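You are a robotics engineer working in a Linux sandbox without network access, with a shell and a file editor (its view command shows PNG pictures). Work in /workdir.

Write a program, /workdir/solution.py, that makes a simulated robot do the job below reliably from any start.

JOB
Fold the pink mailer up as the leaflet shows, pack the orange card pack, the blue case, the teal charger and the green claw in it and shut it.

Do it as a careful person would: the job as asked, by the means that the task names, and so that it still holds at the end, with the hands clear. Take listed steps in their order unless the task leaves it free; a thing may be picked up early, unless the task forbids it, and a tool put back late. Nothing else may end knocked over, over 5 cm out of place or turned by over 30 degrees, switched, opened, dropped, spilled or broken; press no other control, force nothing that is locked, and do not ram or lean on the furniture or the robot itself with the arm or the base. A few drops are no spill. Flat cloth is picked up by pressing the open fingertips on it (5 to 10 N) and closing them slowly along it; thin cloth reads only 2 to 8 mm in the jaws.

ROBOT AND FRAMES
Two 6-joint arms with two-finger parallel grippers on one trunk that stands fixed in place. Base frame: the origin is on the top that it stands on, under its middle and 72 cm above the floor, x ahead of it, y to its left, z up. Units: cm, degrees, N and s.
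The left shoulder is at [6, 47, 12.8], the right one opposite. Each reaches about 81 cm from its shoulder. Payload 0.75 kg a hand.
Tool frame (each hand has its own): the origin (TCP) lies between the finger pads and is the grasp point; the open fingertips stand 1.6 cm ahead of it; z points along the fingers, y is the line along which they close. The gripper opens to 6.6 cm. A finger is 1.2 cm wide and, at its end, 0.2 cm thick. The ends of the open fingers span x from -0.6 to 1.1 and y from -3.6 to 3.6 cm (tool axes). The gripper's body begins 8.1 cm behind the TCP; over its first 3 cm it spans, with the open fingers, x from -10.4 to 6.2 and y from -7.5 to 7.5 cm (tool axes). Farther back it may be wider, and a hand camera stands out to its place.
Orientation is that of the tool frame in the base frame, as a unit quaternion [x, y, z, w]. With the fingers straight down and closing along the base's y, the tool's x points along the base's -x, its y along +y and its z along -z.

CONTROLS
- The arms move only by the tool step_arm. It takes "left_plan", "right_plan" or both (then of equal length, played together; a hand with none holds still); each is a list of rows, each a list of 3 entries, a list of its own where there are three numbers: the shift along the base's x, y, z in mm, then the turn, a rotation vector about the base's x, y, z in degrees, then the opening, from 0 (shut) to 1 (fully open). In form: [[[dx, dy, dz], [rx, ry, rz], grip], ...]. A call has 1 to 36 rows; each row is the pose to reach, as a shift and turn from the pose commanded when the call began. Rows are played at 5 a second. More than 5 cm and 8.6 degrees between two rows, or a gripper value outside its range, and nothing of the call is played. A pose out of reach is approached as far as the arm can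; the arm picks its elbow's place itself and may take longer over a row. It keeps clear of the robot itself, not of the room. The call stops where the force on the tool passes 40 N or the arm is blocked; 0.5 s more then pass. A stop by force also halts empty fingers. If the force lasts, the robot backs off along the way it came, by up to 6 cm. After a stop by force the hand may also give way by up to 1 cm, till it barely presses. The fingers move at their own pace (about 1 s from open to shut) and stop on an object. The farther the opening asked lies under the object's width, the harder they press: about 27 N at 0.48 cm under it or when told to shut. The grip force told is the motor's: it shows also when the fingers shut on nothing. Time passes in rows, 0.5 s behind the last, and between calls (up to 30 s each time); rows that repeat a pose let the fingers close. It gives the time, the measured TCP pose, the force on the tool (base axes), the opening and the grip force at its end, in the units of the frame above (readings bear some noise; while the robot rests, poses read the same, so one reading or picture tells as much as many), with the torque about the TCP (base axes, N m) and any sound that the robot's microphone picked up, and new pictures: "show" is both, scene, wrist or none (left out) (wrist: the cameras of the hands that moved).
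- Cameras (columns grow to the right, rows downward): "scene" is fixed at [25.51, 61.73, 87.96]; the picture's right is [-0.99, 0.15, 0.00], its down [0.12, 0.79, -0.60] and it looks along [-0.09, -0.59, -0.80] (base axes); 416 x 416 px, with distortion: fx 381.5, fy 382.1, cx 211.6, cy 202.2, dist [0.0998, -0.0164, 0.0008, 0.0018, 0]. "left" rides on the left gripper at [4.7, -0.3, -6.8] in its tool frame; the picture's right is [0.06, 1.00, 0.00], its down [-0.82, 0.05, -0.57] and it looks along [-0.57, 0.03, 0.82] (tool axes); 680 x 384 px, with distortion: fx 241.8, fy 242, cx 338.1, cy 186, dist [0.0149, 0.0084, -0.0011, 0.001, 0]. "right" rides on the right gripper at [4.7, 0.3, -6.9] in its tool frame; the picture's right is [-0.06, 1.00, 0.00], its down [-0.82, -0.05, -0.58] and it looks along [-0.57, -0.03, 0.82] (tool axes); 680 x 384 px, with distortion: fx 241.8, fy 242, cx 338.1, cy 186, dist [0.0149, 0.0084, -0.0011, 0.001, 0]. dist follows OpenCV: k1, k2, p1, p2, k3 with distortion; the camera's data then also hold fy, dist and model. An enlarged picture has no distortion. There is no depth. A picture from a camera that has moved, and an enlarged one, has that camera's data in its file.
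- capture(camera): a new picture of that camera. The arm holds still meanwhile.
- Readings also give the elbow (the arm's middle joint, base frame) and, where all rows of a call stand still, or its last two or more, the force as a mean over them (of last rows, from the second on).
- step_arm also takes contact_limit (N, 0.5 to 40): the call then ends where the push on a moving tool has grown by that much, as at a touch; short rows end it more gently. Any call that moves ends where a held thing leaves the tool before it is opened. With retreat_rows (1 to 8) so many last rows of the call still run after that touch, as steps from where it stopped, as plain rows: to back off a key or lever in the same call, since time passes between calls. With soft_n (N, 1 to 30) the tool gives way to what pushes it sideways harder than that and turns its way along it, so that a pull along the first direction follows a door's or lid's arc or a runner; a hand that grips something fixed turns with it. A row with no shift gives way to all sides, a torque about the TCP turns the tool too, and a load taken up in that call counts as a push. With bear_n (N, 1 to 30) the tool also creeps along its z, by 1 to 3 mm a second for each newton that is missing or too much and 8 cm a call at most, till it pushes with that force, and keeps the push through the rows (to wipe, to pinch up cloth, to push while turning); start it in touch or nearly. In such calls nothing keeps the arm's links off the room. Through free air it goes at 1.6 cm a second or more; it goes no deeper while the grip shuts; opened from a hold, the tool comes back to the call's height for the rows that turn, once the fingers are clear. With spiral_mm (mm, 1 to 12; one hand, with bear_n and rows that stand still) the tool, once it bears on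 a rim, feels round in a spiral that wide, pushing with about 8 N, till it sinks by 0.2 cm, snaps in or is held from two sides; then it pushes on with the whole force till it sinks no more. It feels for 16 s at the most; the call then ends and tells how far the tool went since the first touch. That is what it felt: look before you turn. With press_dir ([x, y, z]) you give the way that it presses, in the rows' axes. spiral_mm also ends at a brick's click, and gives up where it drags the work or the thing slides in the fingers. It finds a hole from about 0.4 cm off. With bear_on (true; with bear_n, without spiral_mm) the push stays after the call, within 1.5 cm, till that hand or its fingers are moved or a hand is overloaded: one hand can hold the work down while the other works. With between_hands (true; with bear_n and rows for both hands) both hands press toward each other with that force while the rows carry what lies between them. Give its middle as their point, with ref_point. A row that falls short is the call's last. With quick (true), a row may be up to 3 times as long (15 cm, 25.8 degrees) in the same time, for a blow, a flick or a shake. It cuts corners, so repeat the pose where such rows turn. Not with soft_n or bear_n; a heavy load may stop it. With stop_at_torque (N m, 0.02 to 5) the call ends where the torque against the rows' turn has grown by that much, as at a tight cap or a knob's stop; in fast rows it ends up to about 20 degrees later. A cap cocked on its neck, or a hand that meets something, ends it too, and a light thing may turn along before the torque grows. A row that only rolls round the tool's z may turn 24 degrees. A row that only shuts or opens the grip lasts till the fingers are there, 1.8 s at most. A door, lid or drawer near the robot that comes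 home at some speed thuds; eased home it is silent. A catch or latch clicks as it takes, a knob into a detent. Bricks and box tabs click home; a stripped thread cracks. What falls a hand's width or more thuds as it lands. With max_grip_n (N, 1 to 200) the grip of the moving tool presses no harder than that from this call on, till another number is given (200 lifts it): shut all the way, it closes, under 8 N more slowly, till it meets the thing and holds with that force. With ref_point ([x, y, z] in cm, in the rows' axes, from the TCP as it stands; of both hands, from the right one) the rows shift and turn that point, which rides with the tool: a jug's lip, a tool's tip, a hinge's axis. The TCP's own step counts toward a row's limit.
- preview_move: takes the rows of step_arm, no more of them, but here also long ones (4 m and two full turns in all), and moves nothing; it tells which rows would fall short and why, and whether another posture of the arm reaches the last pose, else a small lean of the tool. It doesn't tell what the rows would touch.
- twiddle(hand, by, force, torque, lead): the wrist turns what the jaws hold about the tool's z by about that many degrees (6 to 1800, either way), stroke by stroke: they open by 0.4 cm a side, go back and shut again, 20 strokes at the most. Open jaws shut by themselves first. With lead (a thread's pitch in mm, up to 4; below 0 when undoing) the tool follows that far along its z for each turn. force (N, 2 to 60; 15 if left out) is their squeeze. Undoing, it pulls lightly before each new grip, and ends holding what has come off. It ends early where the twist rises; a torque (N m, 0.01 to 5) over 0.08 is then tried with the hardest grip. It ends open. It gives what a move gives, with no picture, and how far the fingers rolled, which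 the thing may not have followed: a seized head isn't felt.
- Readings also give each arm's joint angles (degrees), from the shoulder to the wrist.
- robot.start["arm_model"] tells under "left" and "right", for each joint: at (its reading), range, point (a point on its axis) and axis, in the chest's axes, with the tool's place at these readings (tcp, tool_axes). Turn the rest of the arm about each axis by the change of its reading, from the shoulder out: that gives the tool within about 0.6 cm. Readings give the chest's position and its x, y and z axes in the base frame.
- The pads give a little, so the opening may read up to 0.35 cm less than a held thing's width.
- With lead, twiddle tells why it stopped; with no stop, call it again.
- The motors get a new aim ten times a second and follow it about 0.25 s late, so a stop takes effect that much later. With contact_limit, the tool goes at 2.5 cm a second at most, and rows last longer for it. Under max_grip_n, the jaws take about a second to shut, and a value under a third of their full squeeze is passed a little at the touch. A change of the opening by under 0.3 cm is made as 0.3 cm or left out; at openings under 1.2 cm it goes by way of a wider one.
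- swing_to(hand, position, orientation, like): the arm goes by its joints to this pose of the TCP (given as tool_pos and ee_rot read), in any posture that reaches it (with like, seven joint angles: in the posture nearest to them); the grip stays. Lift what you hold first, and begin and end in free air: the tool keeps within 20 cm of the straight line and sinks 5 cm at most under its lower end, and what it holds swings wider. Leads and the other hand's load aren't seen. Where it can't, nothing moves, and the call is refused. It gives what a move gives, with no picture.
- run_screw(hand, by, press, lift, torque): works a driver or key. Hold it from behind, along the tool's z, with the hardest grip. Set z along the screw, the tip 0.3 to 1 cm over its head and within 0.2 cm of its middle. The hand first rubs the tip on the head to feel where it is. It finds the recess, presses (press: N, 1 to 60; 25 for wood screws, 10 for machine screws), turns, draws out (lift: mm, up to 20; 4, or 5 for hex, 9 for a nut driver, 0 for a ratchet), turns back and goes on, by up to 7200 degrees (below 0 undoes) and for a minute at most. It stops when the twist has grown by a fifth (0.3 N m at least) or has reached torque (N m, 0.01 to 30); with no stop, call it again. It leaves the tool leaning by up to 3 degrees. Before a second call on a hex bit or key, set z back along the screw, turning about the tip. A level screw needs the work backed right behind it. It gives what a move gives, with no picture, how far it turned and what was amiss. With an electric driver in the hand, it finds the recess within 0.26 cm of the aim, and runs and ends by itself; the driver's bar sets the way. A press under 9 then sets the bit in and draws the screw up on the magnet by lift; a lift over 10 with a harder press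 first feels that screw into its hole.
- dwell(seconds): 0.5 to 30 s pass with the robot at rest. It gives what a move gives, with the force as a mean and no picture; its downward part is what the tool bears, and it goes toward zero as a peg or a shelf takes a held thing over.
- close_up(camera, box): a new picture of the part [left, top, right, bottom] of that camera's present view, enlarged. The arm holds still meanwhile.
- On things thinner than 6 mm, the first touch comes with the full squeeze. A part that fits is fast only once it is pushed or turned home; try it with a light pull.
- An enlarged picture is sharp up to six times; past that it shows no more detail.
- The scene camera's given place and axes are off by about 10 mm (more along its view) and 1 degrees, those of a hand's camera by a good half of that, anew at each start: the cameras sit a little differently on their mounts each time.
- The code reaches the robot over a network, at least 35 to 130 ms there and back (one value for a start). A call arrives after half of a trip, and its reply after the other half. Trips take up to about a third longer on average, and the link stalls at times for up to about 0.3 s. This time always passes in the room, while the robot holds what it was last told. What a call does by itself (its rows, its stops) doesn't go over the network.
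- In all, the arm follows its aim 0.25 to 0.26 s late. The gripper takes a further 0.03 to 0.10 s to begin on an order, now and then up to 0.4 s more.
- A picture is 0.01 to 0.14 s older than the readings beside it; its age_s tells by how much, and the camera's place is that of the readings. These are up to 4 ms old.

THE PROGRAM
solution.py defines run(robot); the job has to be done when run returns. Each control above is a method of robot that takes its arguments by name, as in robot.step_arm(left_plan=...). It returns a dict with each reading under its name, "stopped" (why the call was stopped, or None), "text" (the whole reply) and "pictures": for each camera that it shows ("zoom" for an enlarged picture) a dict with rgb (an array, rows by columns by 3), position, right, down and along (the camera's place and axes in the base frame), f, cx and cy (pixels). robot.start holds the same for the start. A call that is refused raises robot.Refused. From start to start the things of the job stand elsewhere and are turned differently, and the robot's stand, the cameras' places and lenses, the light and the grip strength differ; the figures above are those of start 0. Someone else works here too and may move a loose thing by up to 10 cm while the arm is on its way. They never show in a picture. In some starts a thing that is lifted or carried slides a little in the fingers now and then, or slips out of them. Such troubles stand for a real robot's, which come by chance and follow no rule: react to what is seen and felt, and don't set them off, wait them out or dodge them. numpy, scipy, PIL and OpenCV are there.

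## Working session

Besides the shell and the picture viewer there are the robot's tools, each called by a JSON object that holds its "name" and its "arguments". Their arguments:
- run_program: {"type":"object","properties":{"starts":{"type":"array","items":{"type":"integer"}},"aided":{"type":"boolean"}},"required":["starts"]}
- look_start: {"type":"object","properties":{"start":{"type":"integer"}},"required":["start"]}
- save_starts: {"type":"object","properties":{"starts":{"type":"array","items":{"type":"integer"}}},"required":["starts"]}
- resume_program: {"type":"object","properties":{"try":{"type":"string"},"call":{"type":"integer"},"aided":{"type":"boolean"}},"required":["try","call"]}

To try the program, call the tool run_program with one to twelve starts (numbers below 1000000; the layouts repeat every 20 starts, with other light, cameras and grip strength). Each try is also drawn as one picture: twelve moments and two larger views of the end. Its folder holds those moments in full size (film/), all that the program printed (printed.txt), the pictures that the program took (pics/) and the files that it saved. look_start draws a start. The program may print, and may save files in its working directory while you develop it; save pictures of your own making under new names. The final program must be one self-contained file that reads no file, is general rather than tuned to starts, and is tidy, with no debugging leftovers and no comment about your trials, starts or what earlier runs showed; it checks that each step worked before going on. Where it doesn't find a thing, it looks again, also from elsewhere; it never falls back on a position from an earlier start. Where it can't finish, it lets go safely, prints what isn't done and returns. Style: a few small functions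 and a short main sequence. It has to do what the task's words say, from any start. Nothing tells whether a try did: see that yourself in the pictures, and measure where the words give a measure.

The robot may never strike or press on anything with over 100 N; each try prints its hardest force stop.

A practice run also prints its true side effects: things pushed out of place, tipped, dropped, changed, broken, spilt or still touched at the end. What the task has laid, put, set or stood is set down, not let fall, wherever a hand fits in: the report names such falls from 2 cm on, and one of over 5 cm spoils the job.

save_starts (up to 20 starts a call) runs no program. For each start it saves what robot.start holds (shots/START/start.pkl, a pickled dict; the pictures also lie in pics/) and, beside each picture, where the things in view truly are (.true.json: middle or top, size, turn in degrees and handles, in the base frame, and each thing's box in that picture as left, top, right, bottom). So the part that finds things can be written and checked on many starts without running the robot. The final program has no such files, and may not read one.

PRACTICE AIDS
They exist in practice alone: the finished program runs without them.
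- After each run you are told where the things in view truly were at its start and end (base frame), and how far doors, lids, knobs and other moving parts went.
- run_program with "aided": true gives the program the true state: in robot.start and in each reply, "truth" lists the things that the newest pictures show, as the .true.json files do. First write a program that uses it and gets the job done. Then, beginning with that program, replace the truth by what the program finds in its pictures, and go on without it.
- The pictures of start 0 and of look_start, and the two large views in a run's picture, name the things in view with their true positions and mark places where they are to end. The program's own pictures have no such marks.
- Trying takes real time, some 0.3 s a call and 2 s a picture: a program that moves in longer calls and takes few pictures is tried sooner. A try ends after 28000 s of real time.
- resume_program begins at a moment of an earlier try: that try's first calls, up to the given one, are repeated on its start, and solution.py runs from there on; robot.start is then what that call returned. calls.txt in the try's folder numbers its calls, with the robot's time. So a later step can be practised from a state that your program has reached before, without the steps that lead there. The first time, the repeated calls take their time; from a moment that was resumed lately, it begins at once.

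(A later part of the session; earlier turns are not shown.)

```bash
cd /workdir; cat src/e_plan.py
```

```text
# ---------------------------------------------------------------- one hand holds, the other works

# In the mailer's frame: the paths that would do a work, the holds that would do for it (short paths
# as well; none if one hand is enough), the creases' angles that it goes through, those that it should
# leave, those that the hold brings about, and the hands that may do it.
Work = namedtuple('Work', 'paths holds stages result held hands', defaults=[[], [], {}, {}, HANDS])
Plan = namedtuple('Plan', 'cost place worker path hold')
Drag = namedtuple('Drag', 'count strain hold balls')

PLACES = np.array([(x, y, yaw) for x in range(8, 41, 2) for y in range(-34, 35, 2) for yaw in range(-180, 180, 10)], float)
HOLD_FORCE, DRAG_FORCE = 12, 5


def place_of(box):
    return np.array([box['x'], box['y'], box['yaw']])


def at_place(place, pose):
    """A pose of the mailer's frame in the base frame, for one place of the mailer or many."""
    R = turn(place[..., 2:] * Z)
    return pose._replace(tip=R @ pose.tip + place * [1, 1, 0], R=R @ pose.R, force=R @ pose.force)


def on_box(cell, path):
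    return [at_place(place_of(cell.box), pose) for pose in path]


def shaped(box, changes=()):
    """The mailer in its own frame, with some creases at other angles."""
    return {**box, 'x': 0, 'y': 0, 'yaw': 0, **dict(changes)}


def raised(*shapes):
    """Balls for the card that is off the table."""
    card = np.unique(np.vstack([box_balls(shape) for shape in shapes]).round(1), axis=0)
    return np.vstack([card[card[:, 2] > .6], [0, 0, -9, 0]])


def presses(*spots):
    """Holds with the shut fingers on card that lies on the table."""
    holds = []
    for (x, y), tilt, bearing, roll in product(spots, (10, 28, 44), range(0, 360, 30), (0, 90, -90)):
        tip, R = np.array([x, y, CARD + (.2 if roll else .6) * sin(tilt)]), pointing(bearing, tilt, roll)
        holds.append([Pose(tip + 7 * Z, R, 0), Pose(tip + .6 * Z, R, 0), Pose(tip, R, 0, step=SLOW), Pose(tip, R, 0, -HOLD_FORCE * Z)])
    return holds


def pinch(shape, name, spot, slant, flip):
    """A hold on a panel at a spot of the blank. At slant 0 the hand comes over the edge that faces the crease."""
    R, shift = frame_of(shape, name)
    y, z = flip * Z, -turn(slant * Z) @ PANELS[name].outward
    tip, R = R @ [*spot, CARD / 2] + shift, R @ np.transpose([np.cross(y, z), y, z])
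    return [Pose(tip - 5 * R[:, 2], R, 4), Pose(tip, R, 4), Pose(tip, R, 0), Pose(tip, R, 0), Pose(tip, R, 0)]


def clear_places(cell, places, shapes):
    """How much room the mailer has at each place, from the things around it and from falling off the table."""
    def at_places(points):
        return (points * [1, 1, 0]) @ turn(places[:, 2:] * Z).swapaxes(1, 2) + places[:, None] * [1, 1, 0]

    def room(points, things):
        grid = table_grid((-40, -80), (80, 80), 1.)
        chart = distance(as_balls(grid.reshape(-1, 3), 0), things * [1, 1, 0, 1]).reshape(grid.shape[:2])
        points = np.unique(np.vstack([np.round(points * [.7, .7, 0]) / .7, 0 * Z]), axis=0)
        return sample(chart, (at_places(points) - grid[0, 0])[..., :2]).min(1)

    outline = np.vstack([placed(frames(shape), EDGE[RIM], EDGE_PANEL[RIM]) for shape in shapes])
    card, stands, others = raised(*shapes)[:, :3], np.vstack([POLE, *BASES.values()]), cell.furniture[len(POLE):]
    return np.min([room(outline, others[others[:, 2] < 4]) + .5,
                   room(card[card[:, 2] < 10], stands[stands[:, 2] < 4]) + 1,       # flat card passes under the robot's feet
                   room(card, stands[stands[:, 2] > 9]),
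                   cell.inland(at_places(np.c_[PANELS['floor'].outline, np.zeros(4)])).min(1) + 4], 0)


def awkwardness(q):
    return np.maximum(0, 1 - leeway(q) / 25) ** 2 + np.maximum(0, abs(q[..., 3]) - 1.4) ** 2 + 2 * np.maximum(0, abs(q[..., 2] - 1.7) - .6)


def strain(cell, hand, poses, places):
    """For each place of the mailer, how awkward the poses are for this arm; infinite where it cannot take them."""
    cost, left, before = np.zeros(len(places)), np.arange(len(places)), None
    for pose in poses:
        there = at_place(places[left], pose)
        q = joints_for(hand, there.tip, there.R)
        fine = (leeway(q) > 2) & ((pose.force[2] > -1.9 or pose.tip[2] > 3) | (cell.inland(there.tip) > 3.5))
        if before is not None:
            fine &= abs(q - before).max(1) < 2
        cost[left] = np.where(fine, np.maximum(cost[left], awkwardness(q) + .04 * max(0, -pose.force[2]) * (1 + pose.R[2, 2])), np.inf)
        left, before = left[fine], q[fine]
    return cost


def ends(path):
    return path[:1] + path[-1:]


def swept(path):
    return np.array([hand_balls(*pose[:3]) for pose in path])


def arms_fit(cell, plan, card):
    """Whether both arms keep off the room, each other and (behind the hands) the mailer."""
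    card = np.c_[card[:, :3] @ turn(plan.place[2] * Z).T + plan.place * [1, 1, 0], card[:, 3]]
    found = []
    for hand, poses in [(plan.worker, plan.path[::2] + plan.path[-1:])] + [(OTHER[plan.worker], ends(plan.hold))] * bool(plan.hold):
        poses = [at_place(plan.place, pose) for pose in poses]
        q = joints_for(hand, np.array([p.tip for p in poses]), np.array([p.R for p in poses]))
        balls = arm_balls(hand, q, max(p.gap for p in poses))
        if (distance(balls[:, 8:], np.vstack([cell.furniture, BASES[OTHER[hand]]])).min() < 1 or distance(balls[:, :8], cell.furniture).min() < .3
                or distance(balls[:, :19], BASES[hand]).min() < 1 or distance(balls[:, 19:], card).min() < 1):
            return False
        found.append(balls.reshape(-1, 4))
    return not plan.hold or distance(*found).min() > 1


def choose(cell, work, reluctance):
    """Where the mailer should lie for this work, and which hand takes which path and hold. After a setback it tries other ways."""
    def whim(count):
        return cell.setbacks * random.uniform(0, .2, count)

    random = np.random.default_rng(cell.setbacks)
    shapes = [shaped(cell.box)] + [shaped(cell.box, work.held | stage) for stage in [{}, *work.stages]]
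    card, still = raised(*shapes), box_balls(shapes[1])
    still = still[np.ptp([box_balls(shape) for shape in shapes[1:]], axis=0).max(1) < .01]
    holds = [hold for hold in work.holds
             if (distance(swept(hold[-1:])[:, 8:], raised(shapes[-1])) if hold[0].gap else distance(swept(hold[-1:]), card)).min() > .5]
    now = place_of(cell.box)
    places = np.vstack([now, PLACES + [*5 * whim(2), now[2]]])
    room = clear_places(cell, places, shapes) + .3 * cell.setbacks
    room[0] += 1.2
    places, room = places[room > 2], room[room > 2]
    way = np.linalg.norm((places - now) * [1, 1, .3], axis=1)
    effort = reluctance * (way > 0) + (.3 * (places[:, 2] != now[2]) + .025 * way) * (.2 if has_handle(cell.box) else 1) + .1 * np.maximum(0, 4 - room)
    scrape = [np.interp(distance(swept(path)[:, 8:], still).min(), [-.3, 1], [.5, 0], left=np.inf) for path in work.paths]
    if work.holds:
        apart = [distance(swept([hold[-1] for hold in holds]), np.vstack(swept(path))).min(1) for path in work.paths if holds]
    else:
        holds, apart = [[]], np.full((len(work.paths), 1), 9)
    options = []
    for worker in work.hands:
        costs = np.array([effort + strain(cell, worker, path, places) + cost for path, cost in zip(work.paths, scrape + whim(len(scrape)))])
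        best = np.argsort(costs.min(0))[:900]
        holding = np.array([strain(cell, OTHER[worker], ends(hold), places[best]) for hold in holds]) + whim((len(holds), 1))
        for path, cost, gaps in zip(work.paths, costs[:, best], apart):
            total = cost + holding + np.where(gaps > 1, .1 * np.maximum(0, 4 - gaps), np.inf)[:, None]
            options += [Plan(total[h, p], places[best[p]], worker, path, holds[h])
                        for p, h in enumerate(total.argmin(0)) if np.isfinite(total[h, p])]
    for plan in sorted(options, key=lambda plan: plan.cost)[:500]:
        if arms_fit(cell, plan, card):
            return plan
    raise Failed('no place on the table suits this step')


def has_handle(box):
    return box['front'] > 60


def slide_way(cell, start, goal):
    """Places of the mailer that lead from start to goal without bumping into anything."""
    random, ways = np.random.default_rng(0), []
    for spread in np.linspace(0, 1, 60):
        between = (start + goal) / 2 + spread * random.normal(0, [8, 8, 20 * (start[2] != goal[2])])
        share = np.linspace(0, 1, 13)[:, None]
        ways.append((1 - share) ** 2 * start + 2 * share * (1 - share) * between + share ** 2 * goal)
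    room = clear_places(cell, np.vstack(ways), [shaped(cell.box)]).reshape(len(ways), -1)
    return ways[(np.minimum(room.min(1), 1.5) - np.linspace(0, .5, len(ways))).argmax()]


def drag(cell, hand, holds, way):
    """The hold with which this hand takes the mailer through most places of the way."""
    R = turn(way[:, 2:] * Z)
    tips = np.array([R @ hold[-1].tip for hold in holds]) + way * [1, 1, 0]
    q = joints_for(hand, tips, np.array([R @ hold[-1].R for hold in holds]))
    balls = arm_balls(hand, q, 0)
    local = np.concatenate([(balls[..., :3] - way[:, None] * [1, 1, 0]) @ R, balls[..., 3:]], -1)[:, :, 8:]
    fine = ((leeway(q) > 8) & (abs(np.diff(q, axis=1, prepend=q[:, :1])).max(-1) < 1) & (cell.inland(tips) + tips[..., 2] > 4)
            & (distance(balls, cell.furniture).min(-1) > 1.5) & (distance(local, raised(shaped(cell.box))).min(-1) > .7))
    counts = fine.cumprod(1).sum(1)
    strains = (awkwardness(q) * fine.cumprod(1)).max(1) + [1 + hold[-1].R[2, 2] for hold in holds]
    best = (counts - strains).argmax()
    return Drag(counts[best], strains[best], holds[best], balls[best])


def best_drag(cell, goal):
    """The way and the holds for the next slide. Until the front wall gives a handle, it takes both hands to turn the blank."""
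    now = place_of(cell.box)
    way, options = slide_way(cell, now, goal), []
    if has_handle(cell.box):
        groups = [[bearing_down(hold, 5) for hold in holding_front(cell.box, (-3, 3), cell.box['front'] + 3)]]
    else:
        groups = [presses(spot) for spot in [(x, 0) for x in range(-21, 22, 7)] + [(-5, 20), (5, 20)]]
        for left, right in product(*([drag(cell, hand, holds, way) for holds in groups] for hand in HANDS)):
            apart = [distance(a, b).min() > 2 for a, b in zip(left.balls, right.balls)]
            count, span = min(left.count, right.count, np.cumprod(apart).sum()), np.linalg.norm(left.hold[0].tip - right.hold[0].tip)
            if count > 2 and span > 13 and abs(goal[2] - now[2]) > 3:
                options.append((count - left.strain - right.strain - 30 / span, way[:count], {LEFT: left.hold, RIGHT: right.hold}))
        way = slide_way(cell, now, np.r_[goal[:2], now[2]])
    options = options or [(one.count - one.strain - np.linalg.norm(one.hold[-1].tip) / 8, way[:one.count], {hand: one.hold})
                          for hand, holds in product(HANDS, groups) if (one := drag(cell, hand, holds, way)).count > 2]
    if not options:
        raise Failed('neither hand can slide the mailer')
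    return max(options, key=lambda option: option[0])[1:]


def take_hold(cell, hand, hold):
    path = on_box(cell, hold)
    cell.travel(hand, path[0])
    cell.arms.follow(hand, path[1:])
    if hold[0].gap > hold[-1].gap and cell.arms.pose(hand).gap < .06:
        raise Failed('the fingers missed the card')


def letting_go(hold):
    first, last = ends(hold)
    away = -6 * last.R[:, 2] if first.gap else first.tip - last.tip
    return [Pose(last.tip, last.R, last.gap), Pose(last.tip, last.R, first.gap), Pose(last.tip + away, last.R, first.gap)]


def slide(cell, goal):
    """Slide the mailer toward a place, as far as one hold allows."""
    way, holds = best_drag(cell, goal)
    cell.park(*HANDS)
    paths = {}
    for hand, hold in holds.items():
        take_hold(cell, hand, hold)
        poses = [at_place(place, hold[-1]) for place in way]
        paths[hand] = [b._replace(force=b.force + (not hold[0].gap) * DRAG_FORCE * unit(b.tip - a.tip)) for a, b in zip(poses, poses[1:])]
    cell.arms.move(paths)
    cell.box.update(zip(('x', 'y', 'yaw'), way[-1]))
    cell.arms.move({hand: on_box(cell, letting_go(hold)) for hand, hold in holds.items()})
    look(cell)


def arrange(cell, work):
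    """Bring the mailer to a place that suits the work."""
    for reluctance in .4, .8, 1.2, 2, 3, 5, 9, 9:
        plan = choose(cell, work, reluctance)
        if (plan.place == place_of(cell.box)).all():
            return plan
        slide(cell, plan.place)
    raise Failed('the mailer does not slide to where it is needed')


def perform(cell, work):
    plan = arrange(cell, work)
    holder, release = OTHER[plan.worker], []
    cell.park(plan.worker if plan.hold else holder)
    cell.unsure = [name for name in work.held | work.result if not name.startswith(('top', 'inner'))]
    if plan.hold:
        release = on_box(cell, letting_go(plan.hold))
        take_hold(cell, holder, plan.hold)
        cell.box.update(work.held)
    glance(cell)
    path = on_box(cell, plan.path)
    cell.travel(plan.worker, path[0])
    stroke(cell, plan.worker, path[1:])
    cell.box.update(work.result)
    cell.arms.follow(holder, release)
    look(cell)


def stroke(cell, hand, path):
    cell.arms.follow(hand, path)
```

```bash
cd /workdir; cat src/f_fold.py
```

```text
# ---------------------------------------------------------------- the folds

END = {name: float((panel.outline @ panel.outward[:2]).max()) for name, panel in PANELS.items()}
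SETTING_TIME = 9        # seconds for which a crease is held; it then springs back to about 0.6 of that angle
CREASE_TORQUE = .9      # N cm for each cm of crease
OVERFOLD = 150         # leaves a crease square
ROLLS = 0, -90, 90

# Flaps that have to be lifted off the table: the flap that they turn with, where along the crease they are lifted,
# how hard the finger butts them, spots in line with that push at which the blank is held, and more spots for the fold.
Flap = namedtuple('Flap', 'root offset push spots more_spots')
FLAPS = {'front': Flap('front', 2.5, 12, [(2.5, -1), (2.5, 2)], [(-3, 2), (7, 2)]),
         **{'back ear' + n: Flap('back ear' + n, 9.2, 9, [(2 * s, 9.2), (-3 * s, 9.2)], [(-5 * s, 1), (-5 * s, 17)]) for s, n in SIDE.items()},
         **{'inner' + n: Flap('outer' + n, 0, 11, [(0, 0), (-4 * s, 0)], []) for s, n in SIDE.items()}}


class Crease:
    """Polar coordinates round a panel's crease, at an offset along it. Angle 0 is the panel unfolded."""

    def __init__(self, shape, name, offset=0):
        panel = PANELS[name]
        R, shift = frame_of(shape, panel.parent)
        axis = abs(np.cross(panel.outward, Z))
        self.out, self.up = R @ panel.outward, R @ Z
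        self.point = R @ (panel.crease + offset * axis) + shift
        self.length = END[name] - panel.crease @ panel.outward
        self.torque = CREASE_TORQUE * np.ptp(panel.outline @ axis[:2])
        self.edge = self.at(self.length, shape[name])

    def way(self, angle):
        return cos(angle) * self.out + sin(angle) * self.up

    def at(self, radius, angle):
        """A point on the outside of the panel."""
        return self.point + radius * self.way(angle) + CARD / 2 * self.way(angle - 90)

    def polar(self, point):
        out, up = (point - self.point) @ self.out, (point - self.point) @ self.up
        return np.hypot(out, up), np.degrees(np.arctan2(up, out))

    def resistance(self, radius, angle):
        return self.torque / radius * self.way(angle + 90)

    def tool(self, angle, flip, swing=0):
        """Axes of a hand that comes from this angle; the finger `flip` is ahead of the other as the panel folds."""
        y, z = flip * self.way(angle + 90), -self.way(angle)
        return turn(swing * self.up) @ np.transpose([np.cross(y, z), y, z])


def side_of(name):
    return 1 if name.endswith('+') else -1


def finger(which, point, R, gap=OPEN, **how):
    """The pose that puts the end of one finger (1 or -1 along the tool's y) at the point."""
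    return Pose(point - which * R[:, 1] * gap / 2, R, gap, **how)


def arc(*corners):
    """Small steps from one (radius, angle) to the next."""
    return [point for a, b in zip(corners, corners[1:]) for point in np.linspace(a, b, 2 + int(abs(a[1] - b[1]) / 14))[1:]]


def lift_edge(box, flap, attempt):
    """The lower finger butts the flat flap and lifts it by friction. It stays ajar, so the second time the finger goes under."""
    root, offset, push, spots, _ = FLAPS[flap]
    flat, paths, push, ajar = flat_box(0, 0, 0), [], push + 1.5 * min(attempt, 3), 28 if flap == root else 42
    near, far = Crease(flat, flap, offset), Crease(flat, root, offset)
    out, radius = near.out, far.polar(near.edge)[0]
    for flip, steep in product(FLIPS, (50, 60)):
        R = near.tool(steep, flip)
        corner = .18 * cos(steep) * Z

        def butt(depth, force):
            return ([finger(-flip, near.edge + 1.6 * out + 3 * Z, R), finger(-flip, near.edge + .7 * out + .7 * Z, R)]
                    + [finger(-flip, near.edge + corner + ahead * out, R, force=-down * Z - inward * out, step=CREEP)
                       for ahead, down, inward in ((.5, 4, 0), (0, 3, 5), (-depth, 1, force), (-depth, 1, force), (-depth, 1, force))])

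        path = butt(.15, push)
        path += [finger(-flip, near.at(near.length - .15, a) + corner, R, step=.25,
                        force=near.resistance(6, a) * min(1, a / 14) - push * near.way(a)) for a in (4, 14, 28, ajar, ajar, ajar)]
        path += [finger(-flip, near.at(near.length + 1, ajar), R)] + butt(.8, 5)
        inside = .9 * radius - .6
        path += [finger(-flip, far.at(r, a) + corner, R, force=far.resistance(r, a))
                 for r, a in arc((radius - .8, 0), (inside, 100 / radius), (inside, 58))]
        paths.append(path + [finger(-flip, far.at(radius + 2.5, 58 - 150 / radius), R)])
    return Work(paths, presses(*spots), [{flap: 30}, {root: 30}, {root: 60}], {flap: 6, root: 23 if flap == root else 15})


def entry(crease, edge, overlap, R):
    """Poses that bring the shut fingers in behind a free edge, and the radius and angle at which they end."""
    radius, angle = crease.polar(edge)
    angle = max(angle - 200 / radius, 35 / radius)
    return [Pose(crease.at(radius + beyond, angle), R, 0) for beyond in (4, -overlap)], (radius - overlap, angle)


def fold_flap(box, flap, attempt):
    """Push a lifted flap over from behind."""
    _, offset, _, spots, more_spots = FLAPS[flap]
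    crease, paths, overfold = Crease(shaped(box), flap, offset), [], OVERFOLD + 2 * attempt
    for roll, swing in product(ROLLS, (0, -25, 25, -50, 50)):
        def tool(angle):
            return pointing(bearing_of(-crease.out) + swing, np.interp(angle, [100, 130], [38, 25]) + abs(swing) / 5, roll)

        path, start = entry(crease, crease.edge, crease.length - 5, tool(0))
        path += [Pose(crease.at(r, a), tool(a), 0, crease.resistance(r, a)) for r, a in arc(start, (5, 128))]
        path += [Pose(crease.at(5, overfold), tool(overfold), 0, 6 * crease.resistance(5, overfold), CREEP, SETTING_TIME)]
        paths.append(path + [Pose(crease.at(r, a), tool(a), 0) for r, a in ((5, 120), (5.5, 85), (9, 55))])
    return Work(paths, presses(spots[1], *more_spots), [{flap: angle} for angle in (45, 90, 120, overfold)], {flap: 89})


def pulling_up(box, side, angle, leans, force=0):
    """Paths on which a hand takes a back ear and turns the back wall up by it, bearing down with this force."""
    paths = []
    for lean, flip in product(leans, FLIPS):
        def grip(wall):
            shape = shaped(box, {'back': wall, 'back ear' + SIDE[side]: 90})
            return pinch(shape, 'back ear' + SIDE[side], (14 * side, 9.8), side * (angle - lean), flip)

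        paths.append(grip(box['back']) + [grip(wall)[-1]._replace(force=-force * Z, step=SLOW) for wall in np.linspace(box['back'], angle, 6)])
    return paths


def raise_back(box, name, attempt):
    paths = []
    for path in pulling_up(box, 1, 82, (25, 40, 55)) + pulling_up(box, -1, 82, (25, 40, 55)):
        half = path[-3]
        paths.append(path + [path[-1]._replace(pause=SETTING_TIME), half, half._replace(gap=4), Pose(half.tip - 6 * half.R[:, 2], half.R, 4)])
    return Work(paths, presses((-6, -1), (6, -1)), [{name: angle} for angle in range(10, 81, 14)], {name: 36})


def bearing_down(path, force=HOLD_FORCE):
    return path + [path[-1]._replace(force=-force * Z)]


def holding_back(box, side):
    return pulling_up(box, side, 90, (15, 28, 40), 10)


def sweeps(crease, start, overfold, tilts):
    """Paths on which the shut fingers sweep a panel round its upright crease."""
    paths, radius = [], crease.length - 1.4
    for tilt, roll in product(tilts, ROLLS):
        def pose(r, angle, **how):
            R = pointing(bearing_of(-crease.way(np.clip(angle - 40, -25, 40))), tilt, roll)
            return Pose(crease.at(r, angle) + .3 * crease.way(angle - 90), R, 0, **how)

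        path = [pose(radius + 4.5, start - 28), pose(radius, start - 28)]
        path += [pose(r, a, force=crease.resistance(r, a)) for r, a in arc((radius, start - 28), (radius, overfold - 12))]
        path += [pose(radius, overfold, force=6 * crease.way(overfold + 90), step=SLOW, pause=SETTING_TIME)]
        paths.append(path + [pose(radius, 115), pose(radius, 80), pose(radius + 3, 45)])
    return paths


def holding_front(box, offsets, angle):
    """Holds on the front wall that bring it to this angle."""
    return [pinch(shaped(box), 'front', (x, -10.3), slant, flip) + pinch(shaped(box, {'front': angle}), 'front', (x, -10.3), slant, flip)[-1:]
            for x, slant, flip in product(offsets, (0, -20, 20, -40, 40), FLIPS)]


def fold_front_ear(box, name, attempt):
    side, overfold = side_of(name), OVERFOLD - 3 + 3 * attempt
    crease = Crease(shaped(box, {'front': 89}), name, -9.6)
    return Work(sweeps(crease, box[name], overfold, (25, 42)), [bearing_down(hold) for hold in holding_front(box, [-5.5 * side], 90)],
                [{name: angle} for angle in (45, 90, 120, overfold)], {name: 89})


def locking(side, R):
    """Squeeze a rolled side, slide down it with an easy grip so that the tabs find their slots, and press them home from above."""
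    foot, rim = Pose(np.array([EAR_X * side, -1, 1.5]), R, 0, step=SLOW), Pose(np.array([10.35 * side, -1, 6.6]), R, 0, step=SLOW)
    path = [foot, foot._replace(pause=2), foot._replace(force=-6 * Z)] + [foot._replace(force=-9 * Z, squeeze=4)] * 6
    path += [foot._replace(gap=2.5), Pose(rim.tip + Z, R, 2.5), Pose(rim.tip + Z, R, 0)]
    return path + [rim._replace(force=-force * Z) for force in (0, 4, 8, 12, 12, 12, 12, 12, 0)] + [Pose(rim.tip - 4 * R[:, 2], R, 0)]


def roll_side(box, side):
    """The leading finger stands the side up and rolls its inner wall over the ears while the other comes to lie outside the outer wall."""
    outer, top, inner = (name + SIDE[side] for name in ('outer', 'top', 'inner'))
    shape, paths, bend = shaped(box), [], box[top] + box[inner]
    foot, head = Crease(shape, outer, -1), Crease(shaped(box, {outer: 91}), top, -1)
    for flip, lean in product(FLIPS, (0, 12, 24)):
        def pose(angle):
            slant = np.interp(angle, [90, 150, 165, 180], [-38, 6, 6, 0])
            point = head.at(np.interp(angle, [100, 140], [4, 5.1]), angle) + head.length * head.way(min(angle, 90))
            gap = ((point - head.point) @ head.up + np.interp(angle, [60, 120], [1.4, CARD])) / cos(slant)
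            return finger(flip, point, turn(-side * lean * head.up) @ head.tool(slant, flip), min(gap, OPEN),
                          force=head.resistance(5, angle) * (angle < 150), step=SLOW)

        if bend < 50:
            path, start = entry(foot, Crease(shape, inner, -1).edge, 1.7, pose(0).R)
            path += [Pose(foot.at(r, a), pose(0).R, 0) for r, a in arc(start, foot.polar(head.at(5, bend)))]
        else:       # it has been rolled and has sprung open
            way = [(10, box[outer] - 6), *arc((8, box[outer] - 10), (5.5, box[outer] - 10), (5.5, 91))]
            path = [finger(-flip, foot.at(r, a), pose(0).R, 4.5) for r, a in way]
        path += [pose(angle) for angle in np.r_[np.arange(min(bend + 10, 90), 175, 10), 180]]
        paths.append(path + locking(side, path[-1].R))
    stages = [{outer: 60}, {outer: 90}, {outer: 90, top: 50}] + [{outer: 90, top: 90, inner: angle} for angle in (0, 45, 90)]
    if is_rolled(box, -side):
        return Work(paths, presses((-3 * side, 0), (-5.5 * side, 0)), stages, stages[-1])
    return Work(paths, holding_back(box, -side), stages, stages[-1], {'back': 91})


def is_rolled(box, side):
    return box['outer' + SIDE[side]] > 80 and box['top' + SIDE[side]] + box['inner' + SIDE[side]] > 140


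def fold_side(box, side, attempt):
    """What a side needs next: to be lifted, to be rolled, or to have its tabs pressed home."""
    if is_rolled(box, side):
        tools = [pointing(90, tilt, roll) for tilt, roll in product((12, 24, 36), (0, 180))]
        paths = [locking(side, R) for R in tools]
        return Work([[Pose(path[0].tip - away * path[0].R[:, 2], path[0].R, 4) for away in (9, 0)] + path for path in paths],
                    result={'outer' + SIDE[side]: 90})
    if Crease(shaped(box), 'inner' + SIDE[side]).edge[2] < 2:
        return lift_edge(box, 'inner' + SIDE[side], attempt)
    return roll_side(box, side)


def fold_wing(box, name, attempt):
    side, overfold = side_of(name), OVERFOLD + 2 * attempt
    holds = [bearing_down(pinch(shaped(box), 'tuck', (7 * side, 28), slant * side, flip), 4) for slant, flip in product((0, 20, 40), FLIPS)]
    return Work(sweeps(Crease(shaped(box), name, 21), box[name], overfold, (42, 58, 74)), holds,
                [{name: angle} for angle in (45, 90, 120, overfold)], {name: 90})


def backstops(box):
    """Holds with the open fingers behind the back wall."""
    spot = Crease(shaped(box), 'back').at(5, box['back'])
    return [[Pose(spot + (away + .6 * cos(tilt)) * Y, pointing(-90, tilt, roll), OPEN, step=SLOW) for away in (3, 0)]
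            for tilt, roll in product((35, 48, 60), (0, 180))]


def fold_tuck(box, name, attempt):
    """Take the tuck and turn it. It is left well short of square: its spring will keep the lid shut."""
    paths, overfold = [], 108
    for slant, flip in product((0, -20, 20), FLIPS):
        def grip(angle):
            return pinch(shaped(box, {'tuck': angle}), 'tuck', (0, 28.3), slant, flip)

        path = grip(box['tuck']) + [grip(angle)[-1] for angle in np.linspace(box['tuck'], overfold, 8)]
        path += [path[-1]._replace(pause=SETTING_TIME)] + [grip(share * overfold)[-1] for share in (.85, .7, .57)]
        paths.append(path + grip(.57 * overfold)[1::-1])
    return Work(paths, backstops(box), [{name: 50}, {name: overfold}], {name: 60})


def shut_lid(box, name, attempt):
    """One finger bends the tuck in and steers it behind the front wall; then the other presses the lid down."""
    def stage(rise, tuck):
        return {'lid': 180 - box['back'] - rise, 'tuck': tuck}

    def spots(rise, tuck):
        crease = Crease(shaped(box, stage(rise, tuck)), 'tuck')
        return crease.at(3.7, tuck), crease.at(-3, 0)

    rise, paths = 180 - box['back'] - box['lid'], []
    corners = [(min(rise, r), tuck) for r, tuck in ((rise, box['tuck']), (61, 88), (44, 112), (30, 111), (19, 106))]
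    way = [step for a, b in zip(corners, corners[1:]) for step in np.linspace(a, b, 4)[:-1]] + corners[-1:]
    for flip, lean in product(FLIPS, (0, -20, 20)):
        def steer(on_tuck, on_lid):
            _, ahead, up = on_lid - on_tuck
            R = pointing(90, max(0, np.degrees(np.arctan2(up, ahead))), 90 * flip) @ turn(lean * Y)
            return finger(-flip, on_tuck, R, np.hypot(ahead, up), force=3 * unit([0, WALL_Y, WALL_Y] - on_lid), step=SLOW)

        path = [steer(*spots(*step)) for step in way]
        R = pointing(90, 10, 90 * flip) @ turn(lean * Y)
        path += [finger(flip, spots(r, 90)[1], R, force=-3 * Z, step=SLOW) for r in (18, 12, 6, 0)]
        path += [finger(flip, spots(-1.5, 90)[1], R, force=-9 * Z, pause=SETTING_TIME), finger(flip, spots(0, 90)[1] + 6 * Z, R, step=SLOW)]
        paths.append([Pose(path[0].tip + 3 * Z, *path[0][1:3]), path[0]._replace(force=0 * Z)] + path[1:])
    return Work(paths, backstops(box), [stage(*step) for step in way[::2]] + [stage(0, 85)], stage(0, 89))
```

```bash
cd /workdir; cat src/g_pack.py src/h_job.py
```

```text
# ---------------------------------------------------------------- the things

# Size, how much its edges are rounded off, hue and its tolerance, how high above its foot the fingertips take it, and
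# its x in the mailer. Fingers cannot go down close to a wall, so they then go down at one x and open
# to push the things apart, ending at another x and this wide.
Thing = namedtuple('Thing', 'size chamfer hue tolerance grip x spread')
THINGS = {'orange card pack': Thing((8.5, 5.2, 2), 0, 25, 15, .45, -4.1, None),
          'blue case': Thing((10.5, 3.9, 2), .4, 222, 20, .45, 4.7, (.65, .65, OPEN)),
          'teal charger': Thing((4, 3.4, 2.2), .25, 176, 20, .55, -.4, (3, 2.35, 3.3)),
          'green claw': Thing((8, 3.7, 3.5), .9, 125, 28, 2, 2.35, None)}
BOARD, PACKED_Y = .6, .3


def coloured(view, name):
    hue, saturation, value = view.hsv
    return (abs(hue - THINGS[name].hue) < THINGS[name].tolerance) & (saturation > .36) & (value > 24)


def spot_board(views):
    """The place of the dark board that the things lie on, or None."""
    def shape(points):
        beyond = np.maximum(abs(points[..., 0]) - 16, abs(points[..., 1]) - 8)
        return np.select([beyond < -2, beyond < 0, beyond < 1.5], [.3, 1, -1.3])

    grid, maps = table_grid((-15, -60), (70, 60), .5, BOARD), []
    for view in views:
        pixels, value = view.pixels(grid), view.hsv[2]
        white = np.percentile(sample(value, pixels)[view.shows(pixels)], 85) if view.shows(pixels).any() else 1
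        thing = np.any([coloured(view, name) for name in THINGS], 0)
        score = np.select([thing, view.is_pink | (value > .62 * white), value > .22 * white], [2, -1, 1])
        maps.append(sample(score, pixels))
    place, worth = best_match(np.sum(maps, 0) / (np.count_nonzero(maps, 0) + .3), grid, shape, 20, range(0, 180, 2))
    return place if worth > .5 else None


def spot_thing(cell, views, name):
    """The rough place of a thing on the table, or None."""
    grid = table_grid((-10, -60), (70, 60), .5, 2)
    votes = sum(cv2.blur(sample(coloured(view, name), view.pixels(grid)), (7, 7)) for view in views)
    votes = (votes - cv2.blur(votes, (31, 31))) * (cell.inland(grid) > 1) * (distance(as_balls(grid.reshape(-1, 3), 0), BEHIND) > 0).reshape(votes.shape)
    best = (votes / (1 + np.linalg.norm(grid - cell.board * [1, 1, 0], axis=-1) / 40)).argmax()
    return grid.reshape(-1, 3)[best] if votes.flat[best] > .4 else None


def fit_thing(view, name, near, placing, guesses):
    """The numbers x for which a block of the thing's size, with the axes and middle placing(x), fills the thing's outline; or None.
    Part of the thing may be hidden, so the block may reach beyond the outline in some directions."""
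    def errors(x):
        R, middle = placing(x)
        beyond = ((view.pixels(corners @ R.T + middle) @ directions).max(0) - extent) / scale
        return np.where(beyond > 0, .3 * np.tanh(beyond / .3), beyond)

    size, chamfer = THINGS[name][:2]
    corners = np.array([corner * (size - chamfer * cut) for corner in product((-.5, .5), repeat=3) for cut in 2 - 2 * np.eye(3)])
    directions = np.array([cos(np.arange(0, 360, 10)), sin(np.arange(0, 360, 10))])
    scale = view.scale(near)
    pixels = np.argwhere(cv2.morphologyEx(np.uint8(coloured(view, name)), cv2.MORPH_OPEN, np.ones((3, 3))))[:, ::-1]
    pixels = pixels[np.linalg.norm(pixels - view.pixels(near), axis=1) < (size[0] + 1) * scale]
    if len(pixels) < .3 * size[0] * size[1] * scale ** 2:
        return None
    chroma = (view.hsv[1] * view.hsv[2])[pixels[:, 1], pixels[:, 0]]
    extent = (pixels[chroma > .3 * np.percentile(chroma, 70)] @ directions).max(0)       # without its glow on what is near
    best = min((least_squares(errors, guess, loss='soft_l1', f_scale=.2, x_scale=[1, 1, 15]) for guess in guesses), key=lambda fit: fit.cost)
    return best.x if best.fun.min() > -1 and (abs(best.fun) < .22).mean() > .4 else None


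def ground(cell, place):
    """The height of what a thing at this place lies on."""
    def within(middle, half):
        return (abs(((place - middle) @ turn(middle[2] * Z))[:2]) < half).all()

    return BOARD if within(cell.board, (16, 8)) else CARD if within(place_of(cell.box), (OUTER_X, WALL_Y)) else 0


def see_thing(cell, view, name):
    """The place (x, y, yaw) of a thing that lies in view, or None."""
    def placing(place):
        return turn(place[2] * Z), [*place[:2], ground(cell, near) + THINGS[name].size[2] / 2]

    near = spot_thing(cell, [view], name)
    return None if near is None else fit_thing(view, name, near, placing, [[*near[:2], yaw] for yaw in range(10, 180, 30)])


def lies_inside(cell, view, name):
    grid = table_grid((-9.5, -6), (9.6, 6.1), .25, 2) @ turn(cell.box['yaw'] * Z).T + place_of(cell.box) * [1, 1, 0]
    return sample(coloured(view, name), view.pixels(grid)).sum() * .25 ** 2 > 4


def find_thing(cell, name):
    """Look for a thing around the board and the mailer, from several sides. Gives its place, or None if it is in the mailer."""
    for attempt, share in product(range(3), (0, 1, .5)):
        target = (cell.board + share * (place_of(cell.box) - cell.board)) * [1, 1, 0]
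        hand = min(HANDS, key=lambda hand: np.linalg.norm(target - SHOULDER[hand]))
        cell.park(OTHER[hand])
        watch(cell, hand, target, attempt=attempt + cell.setbacks)
        view = cell.picture(hand)
        found = see_thing(cell, view, name)
        if found is not None and ground(cell, found) != CARD:
            return found
        if lies_inside(cell, view, name):
            return None
    raise Failed(f'the {name} is nowhere to be seen')


def setting_down(name, R, shift=0 * Z):
    """Set down a thing that hangs shifted from its proper place in the fingers, and make room for the next."""
    (_, width, height), *_, grip, x, spread = THINGS[name]
    tip, held, loose = [x, PACKED_Y, CARD + grip] - shift, width - 1.5, width + .8
    path = [Pose(tip + 10 * Z, R, held), Pose(tip + 3 * Z, R, held, step=.7), Pose(tip, R, held, step=.3), Pose(tip, R, held)]
    path += [Pose(tip, R, loose)] * 4 + [Pose(tip + (height + .8) * Z, R, loose, step=SLOW)]
    if spread:
        start, tip = (np.array([x, PACKED_Y, .9]) for x in spread[:2])
        R = pointing(bearing_of(R[:, 1]) - 90, 0)
        path += [Pose(start + 3 * Z, R, 0)] * 2 + [Pose(start, R, 0, step=SLOW)] + [Pose(tip, R, spread[2], step=.1)] * 4
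        path += [Pose(tip + Z, R, spread[2] - 1.5)]
    return path + [Pose(tip + 9 * Z, R, path[-1].gap)]


def shift_in_hand(cell, hand, name):
    """How far a thing that is held over the mailer has slid in the fingers, in the mailer's axes."""
    def placing(x):
        return R @ turn(x[2] * X) @ turn(90 * Z), middle + R @ [0, *x[:2]]

    R, middle = turn(cell.box['yaw'] * Z), cell.arms.pose(hand).tip + (THINGS[name].size[2] / 2 - THINGS[name].grip) * Z
    found = fit_thing(cell.picture(hand), name, middle, placing, [[.1, .1, tilt] for tilt in (-30, 5, 30)])
    return 0 * Z if found is None else np.array([0, np.clip(found[0], -2, 2), np.clip(found[1] + .3, -1.5, 0)])


def picking_up(cell, hand, name, place, R):
    """The easier of two paths that pick a thing up so that it can be set down with the tool axes R, and its strain."""
    (_, width, height), foot = THINGS[name].size, ground(cell, place) * Z
    tip, wide, held = foot + THINGS[name].grip * Z, min(OPEN, width + 2.2), width - 1.5
    path = [Pose(tip + 9 * Z, R, OPEN), Pose(foot + (height + .7) * Z, R, wide), Pose(tip, R, wide, step=CREEP), Pose(tip, R, wide)]
    path += [Pose(tip, R, held)] * 4
    places = place + [[0, 0, 90], [0, 0, -90]]
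    costs = strain(cell, hand, path, places)
    path = [at_place(places[costs.argmin()], pose) for pose in path]
    away = .9 * unit((path[-1].tip - SHOULDER[hand]) * [1, 1, 0])
    return path + [Pose(path[-1].tip + away + up * Z, path[-1].R, held, step=step) for up, step in ((.6, .3), (3, SLOW), (7, STEADY))], costs.min()


def pick_up(cell, hand, name, place, R):
    """Come down on the thing in two stages, with a look at each in case it has been moved; then take it."""
    stage = 0
    for _ in range(9):
        path, cost = picking_up(cell, hand, name, place, R)
        if cost == np.inf:
            break
        if stage == 2:
            stroke(cell, hand, path[1:])
            if is_loaded(cell, hand):
                return path
            break
        if stage:
            cell.arms.follow(hand, path[:2])
        else:
            cell.travel(hand, path[0])
        if (seen := see_thing(cell, cell.picture(hand), name)) is None:
            break
        if np.linalg.norm((seen - place)[:2]) > (2, .8)[stage] or abs(sin(seen[2] - place[2])) > .3:
            cell.arms.follow(hand, path[:1])
            place, stage = seen, 0
        else:
            place, stage = (seen, place)[stage], stage + 1
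    raise Failed(f'the {name} could not be picked up')


def is_loaded(cell, hand):
    return cell.arms.pose(hand).gap > 1.5 and cell.arms.reading[hand + '_grasp_force'] > 3


def put_back(cell, hand, path):
    """Take what the hand holds back along the path on which it was picked up."""
    now = cell.arms.aimed(hand)
    cell.arms.follow(hand, [Pose(now.tip + max(0, 11 - now.tip[2]) * Z, now.R, now.gap, step=SLOW)])
    cell.travel(hand, path[-1], load=True)
    cell.arms.follow(hand, [pose._replace(step=.3) for pose in path[:2:-1]] + path[3::-1])


def pack(cell, name):
    place = find_thing(cell, name)
    if place is None:
        return cell.packed.append(name)
    tools = [pointing(bearing, tilt) for bearing in (-90, 90) for tilt in (0, 10, -10, 20, -20)]
    costs = {hand: np.array([picking_up(cell, hand, name, place, R)[1] + 3 * (1 + R[2, 2]) for R in tools]) for hand in HANDS}
    hand = min(HANDS, key=lambda hand: costs[hand].min())
    if costs[hand].min() == np.inf:
        raise Failed(f'the {name} is out of reach')
    plan = arrange(cell, Work([setting_down(name, R) for R, cost in zip(tools, costs[hand]) if cost < costs[hand].min() + .4], hands=[hand]))
    cell.park(OTHER[hand])
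    picked = pick_up(cell, hand, name, place, plan.path[0].R)
    try:
        cell.travel(hand, on_box(cell, plan.path)[0], load=True)
        glance(cell)
        path = on_box(cell, setting_down(name, plan.path[0].R, shift_in_hand(cell, hand, name)))
        stroke(cell, hand, path[:4])
        if cell.arms.pose(hand).tip[2] > path[3].tip[2] + 1.5:
            raise Failed(f'the {name} does not go down in the mailer')
    except Failed:
        if is_loaded(cell, hand):
            put_back(cell, hand, picked)
        raise
    stroke(cell, hand, path[4:])
    if lies_inside(cell, cell.picture(hand), name):
        cell.packed.append(name)
    look(cell)


# ---------------------------------------------------------------- the job

def see_to(cell, step, is_done, act, tries=5):
    """Act until the step is seen to be done; after a mishap, let go and look first."""
    cell.setbacks = 0
    for attempt in range(tries):
        if is_done():
            return
        try:
            act(attempt)
        except Failed as failure:
            print(f'{step}: {failure}')
            cell.setbacks += 1
            cell.arms.back_off()
            look(cell)
    if not is_done():
        raise Failed(f'{step} did not work')


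def fold(cell, make_work, name, least):
    see_to(cell, f'folding the {name}', lambda: cell.box[name] > least, lambda attempt: perform(cell, make_work(cell.box, name, attempt)))


def easier_first(cell, make_work):
    """The two sides, beginning with the one whose work is easier from where the mailer lies."""
    def cost(side):
        with suppress(Failed):
            return choose(cell, make_work(side), .4).cost
        return np.inf

    return sorted(SIDE, key=cost)


def fold_walls(cell):
    """The back wall is turned up by an ear, so its ears are creased while it still lies flat."""
    fold(cell, lift_edge, 'front', 13)
    fold(cell, fold_flap, 'front', 83)
    for side in easier_first(cell, lambda side: lift_edge(cell.box, 'back ear' + SIDE[side], 0)):
        fold(cell, lift_edge, 'back ear' + SIDE[side], 13)
        fold(cell, fold_flap, 'back ear' + SIDE[side], 80)
    fold(cell, raise_back, 'back', 22)
    for side in easier_first(cell, lambda side: fold_front_ear(cell.box, 'front ear' + SIDE[side], 0)):
        fold(cell, fold_front_ear, 'front ear' + SIDE[side], 78)


def lock_side(cell, side):
    clicks = cell.arms.clicks
    see_to(cell, 'locking a side', lambda: cell.arms.clicks >= clicks + 2,
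           lambda attempt: perform(cell, fold_side(cell.box, side, attempt)), tries=8)
    cell.locked += [name + SIDE[side] for name in ('outer', 'top', 'inner', 'front ear', 'back ear')]
    cell.box.update(dict.fromkeys(cell.locked, 90))


def close_mailer(cell):
    for side in easier_first(cell, lambda side: fold_wing(cell.box, 'wing' + SIDE[side], 0)):
        fold(cell, fold_wing, 'wing' + SIDE[side], 84)
    fold(cell, fold_tuck, 'tuck', 45)
    fold(cell, shut_lid, 'lid', 177 - cell.box['back'])


def run(robot):
    cell, to_do = Cell(robot), ['fold the mailer', *(f'pack the {name}' for name in THINGS), 'shut the mailer']
    try:
        survey(cell)
        fold_walls(cell)
        for side in easier_first(cell, lambda side: roll_side(cell.box | {'outer' + SIDE[side]: 15}, side)):
            lock_side(cell, side)
        to_do.pop(0)
        for name in THINGS:
            see_to(cell, f'packing the {name}', lambda: name in cell.packed, lambda attempt: pack(cell, name), tries=7)
            to_do.pop(0)
        close_mailer(cell)
    except Failed as failure:
        print(f'Stopped: {failure}. Not done: {", ".join(to_do)}.')
        cell.arms.back_off()
    for hand in HANDS:
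        with suppress(Failed):
            cell.park(hand)
```

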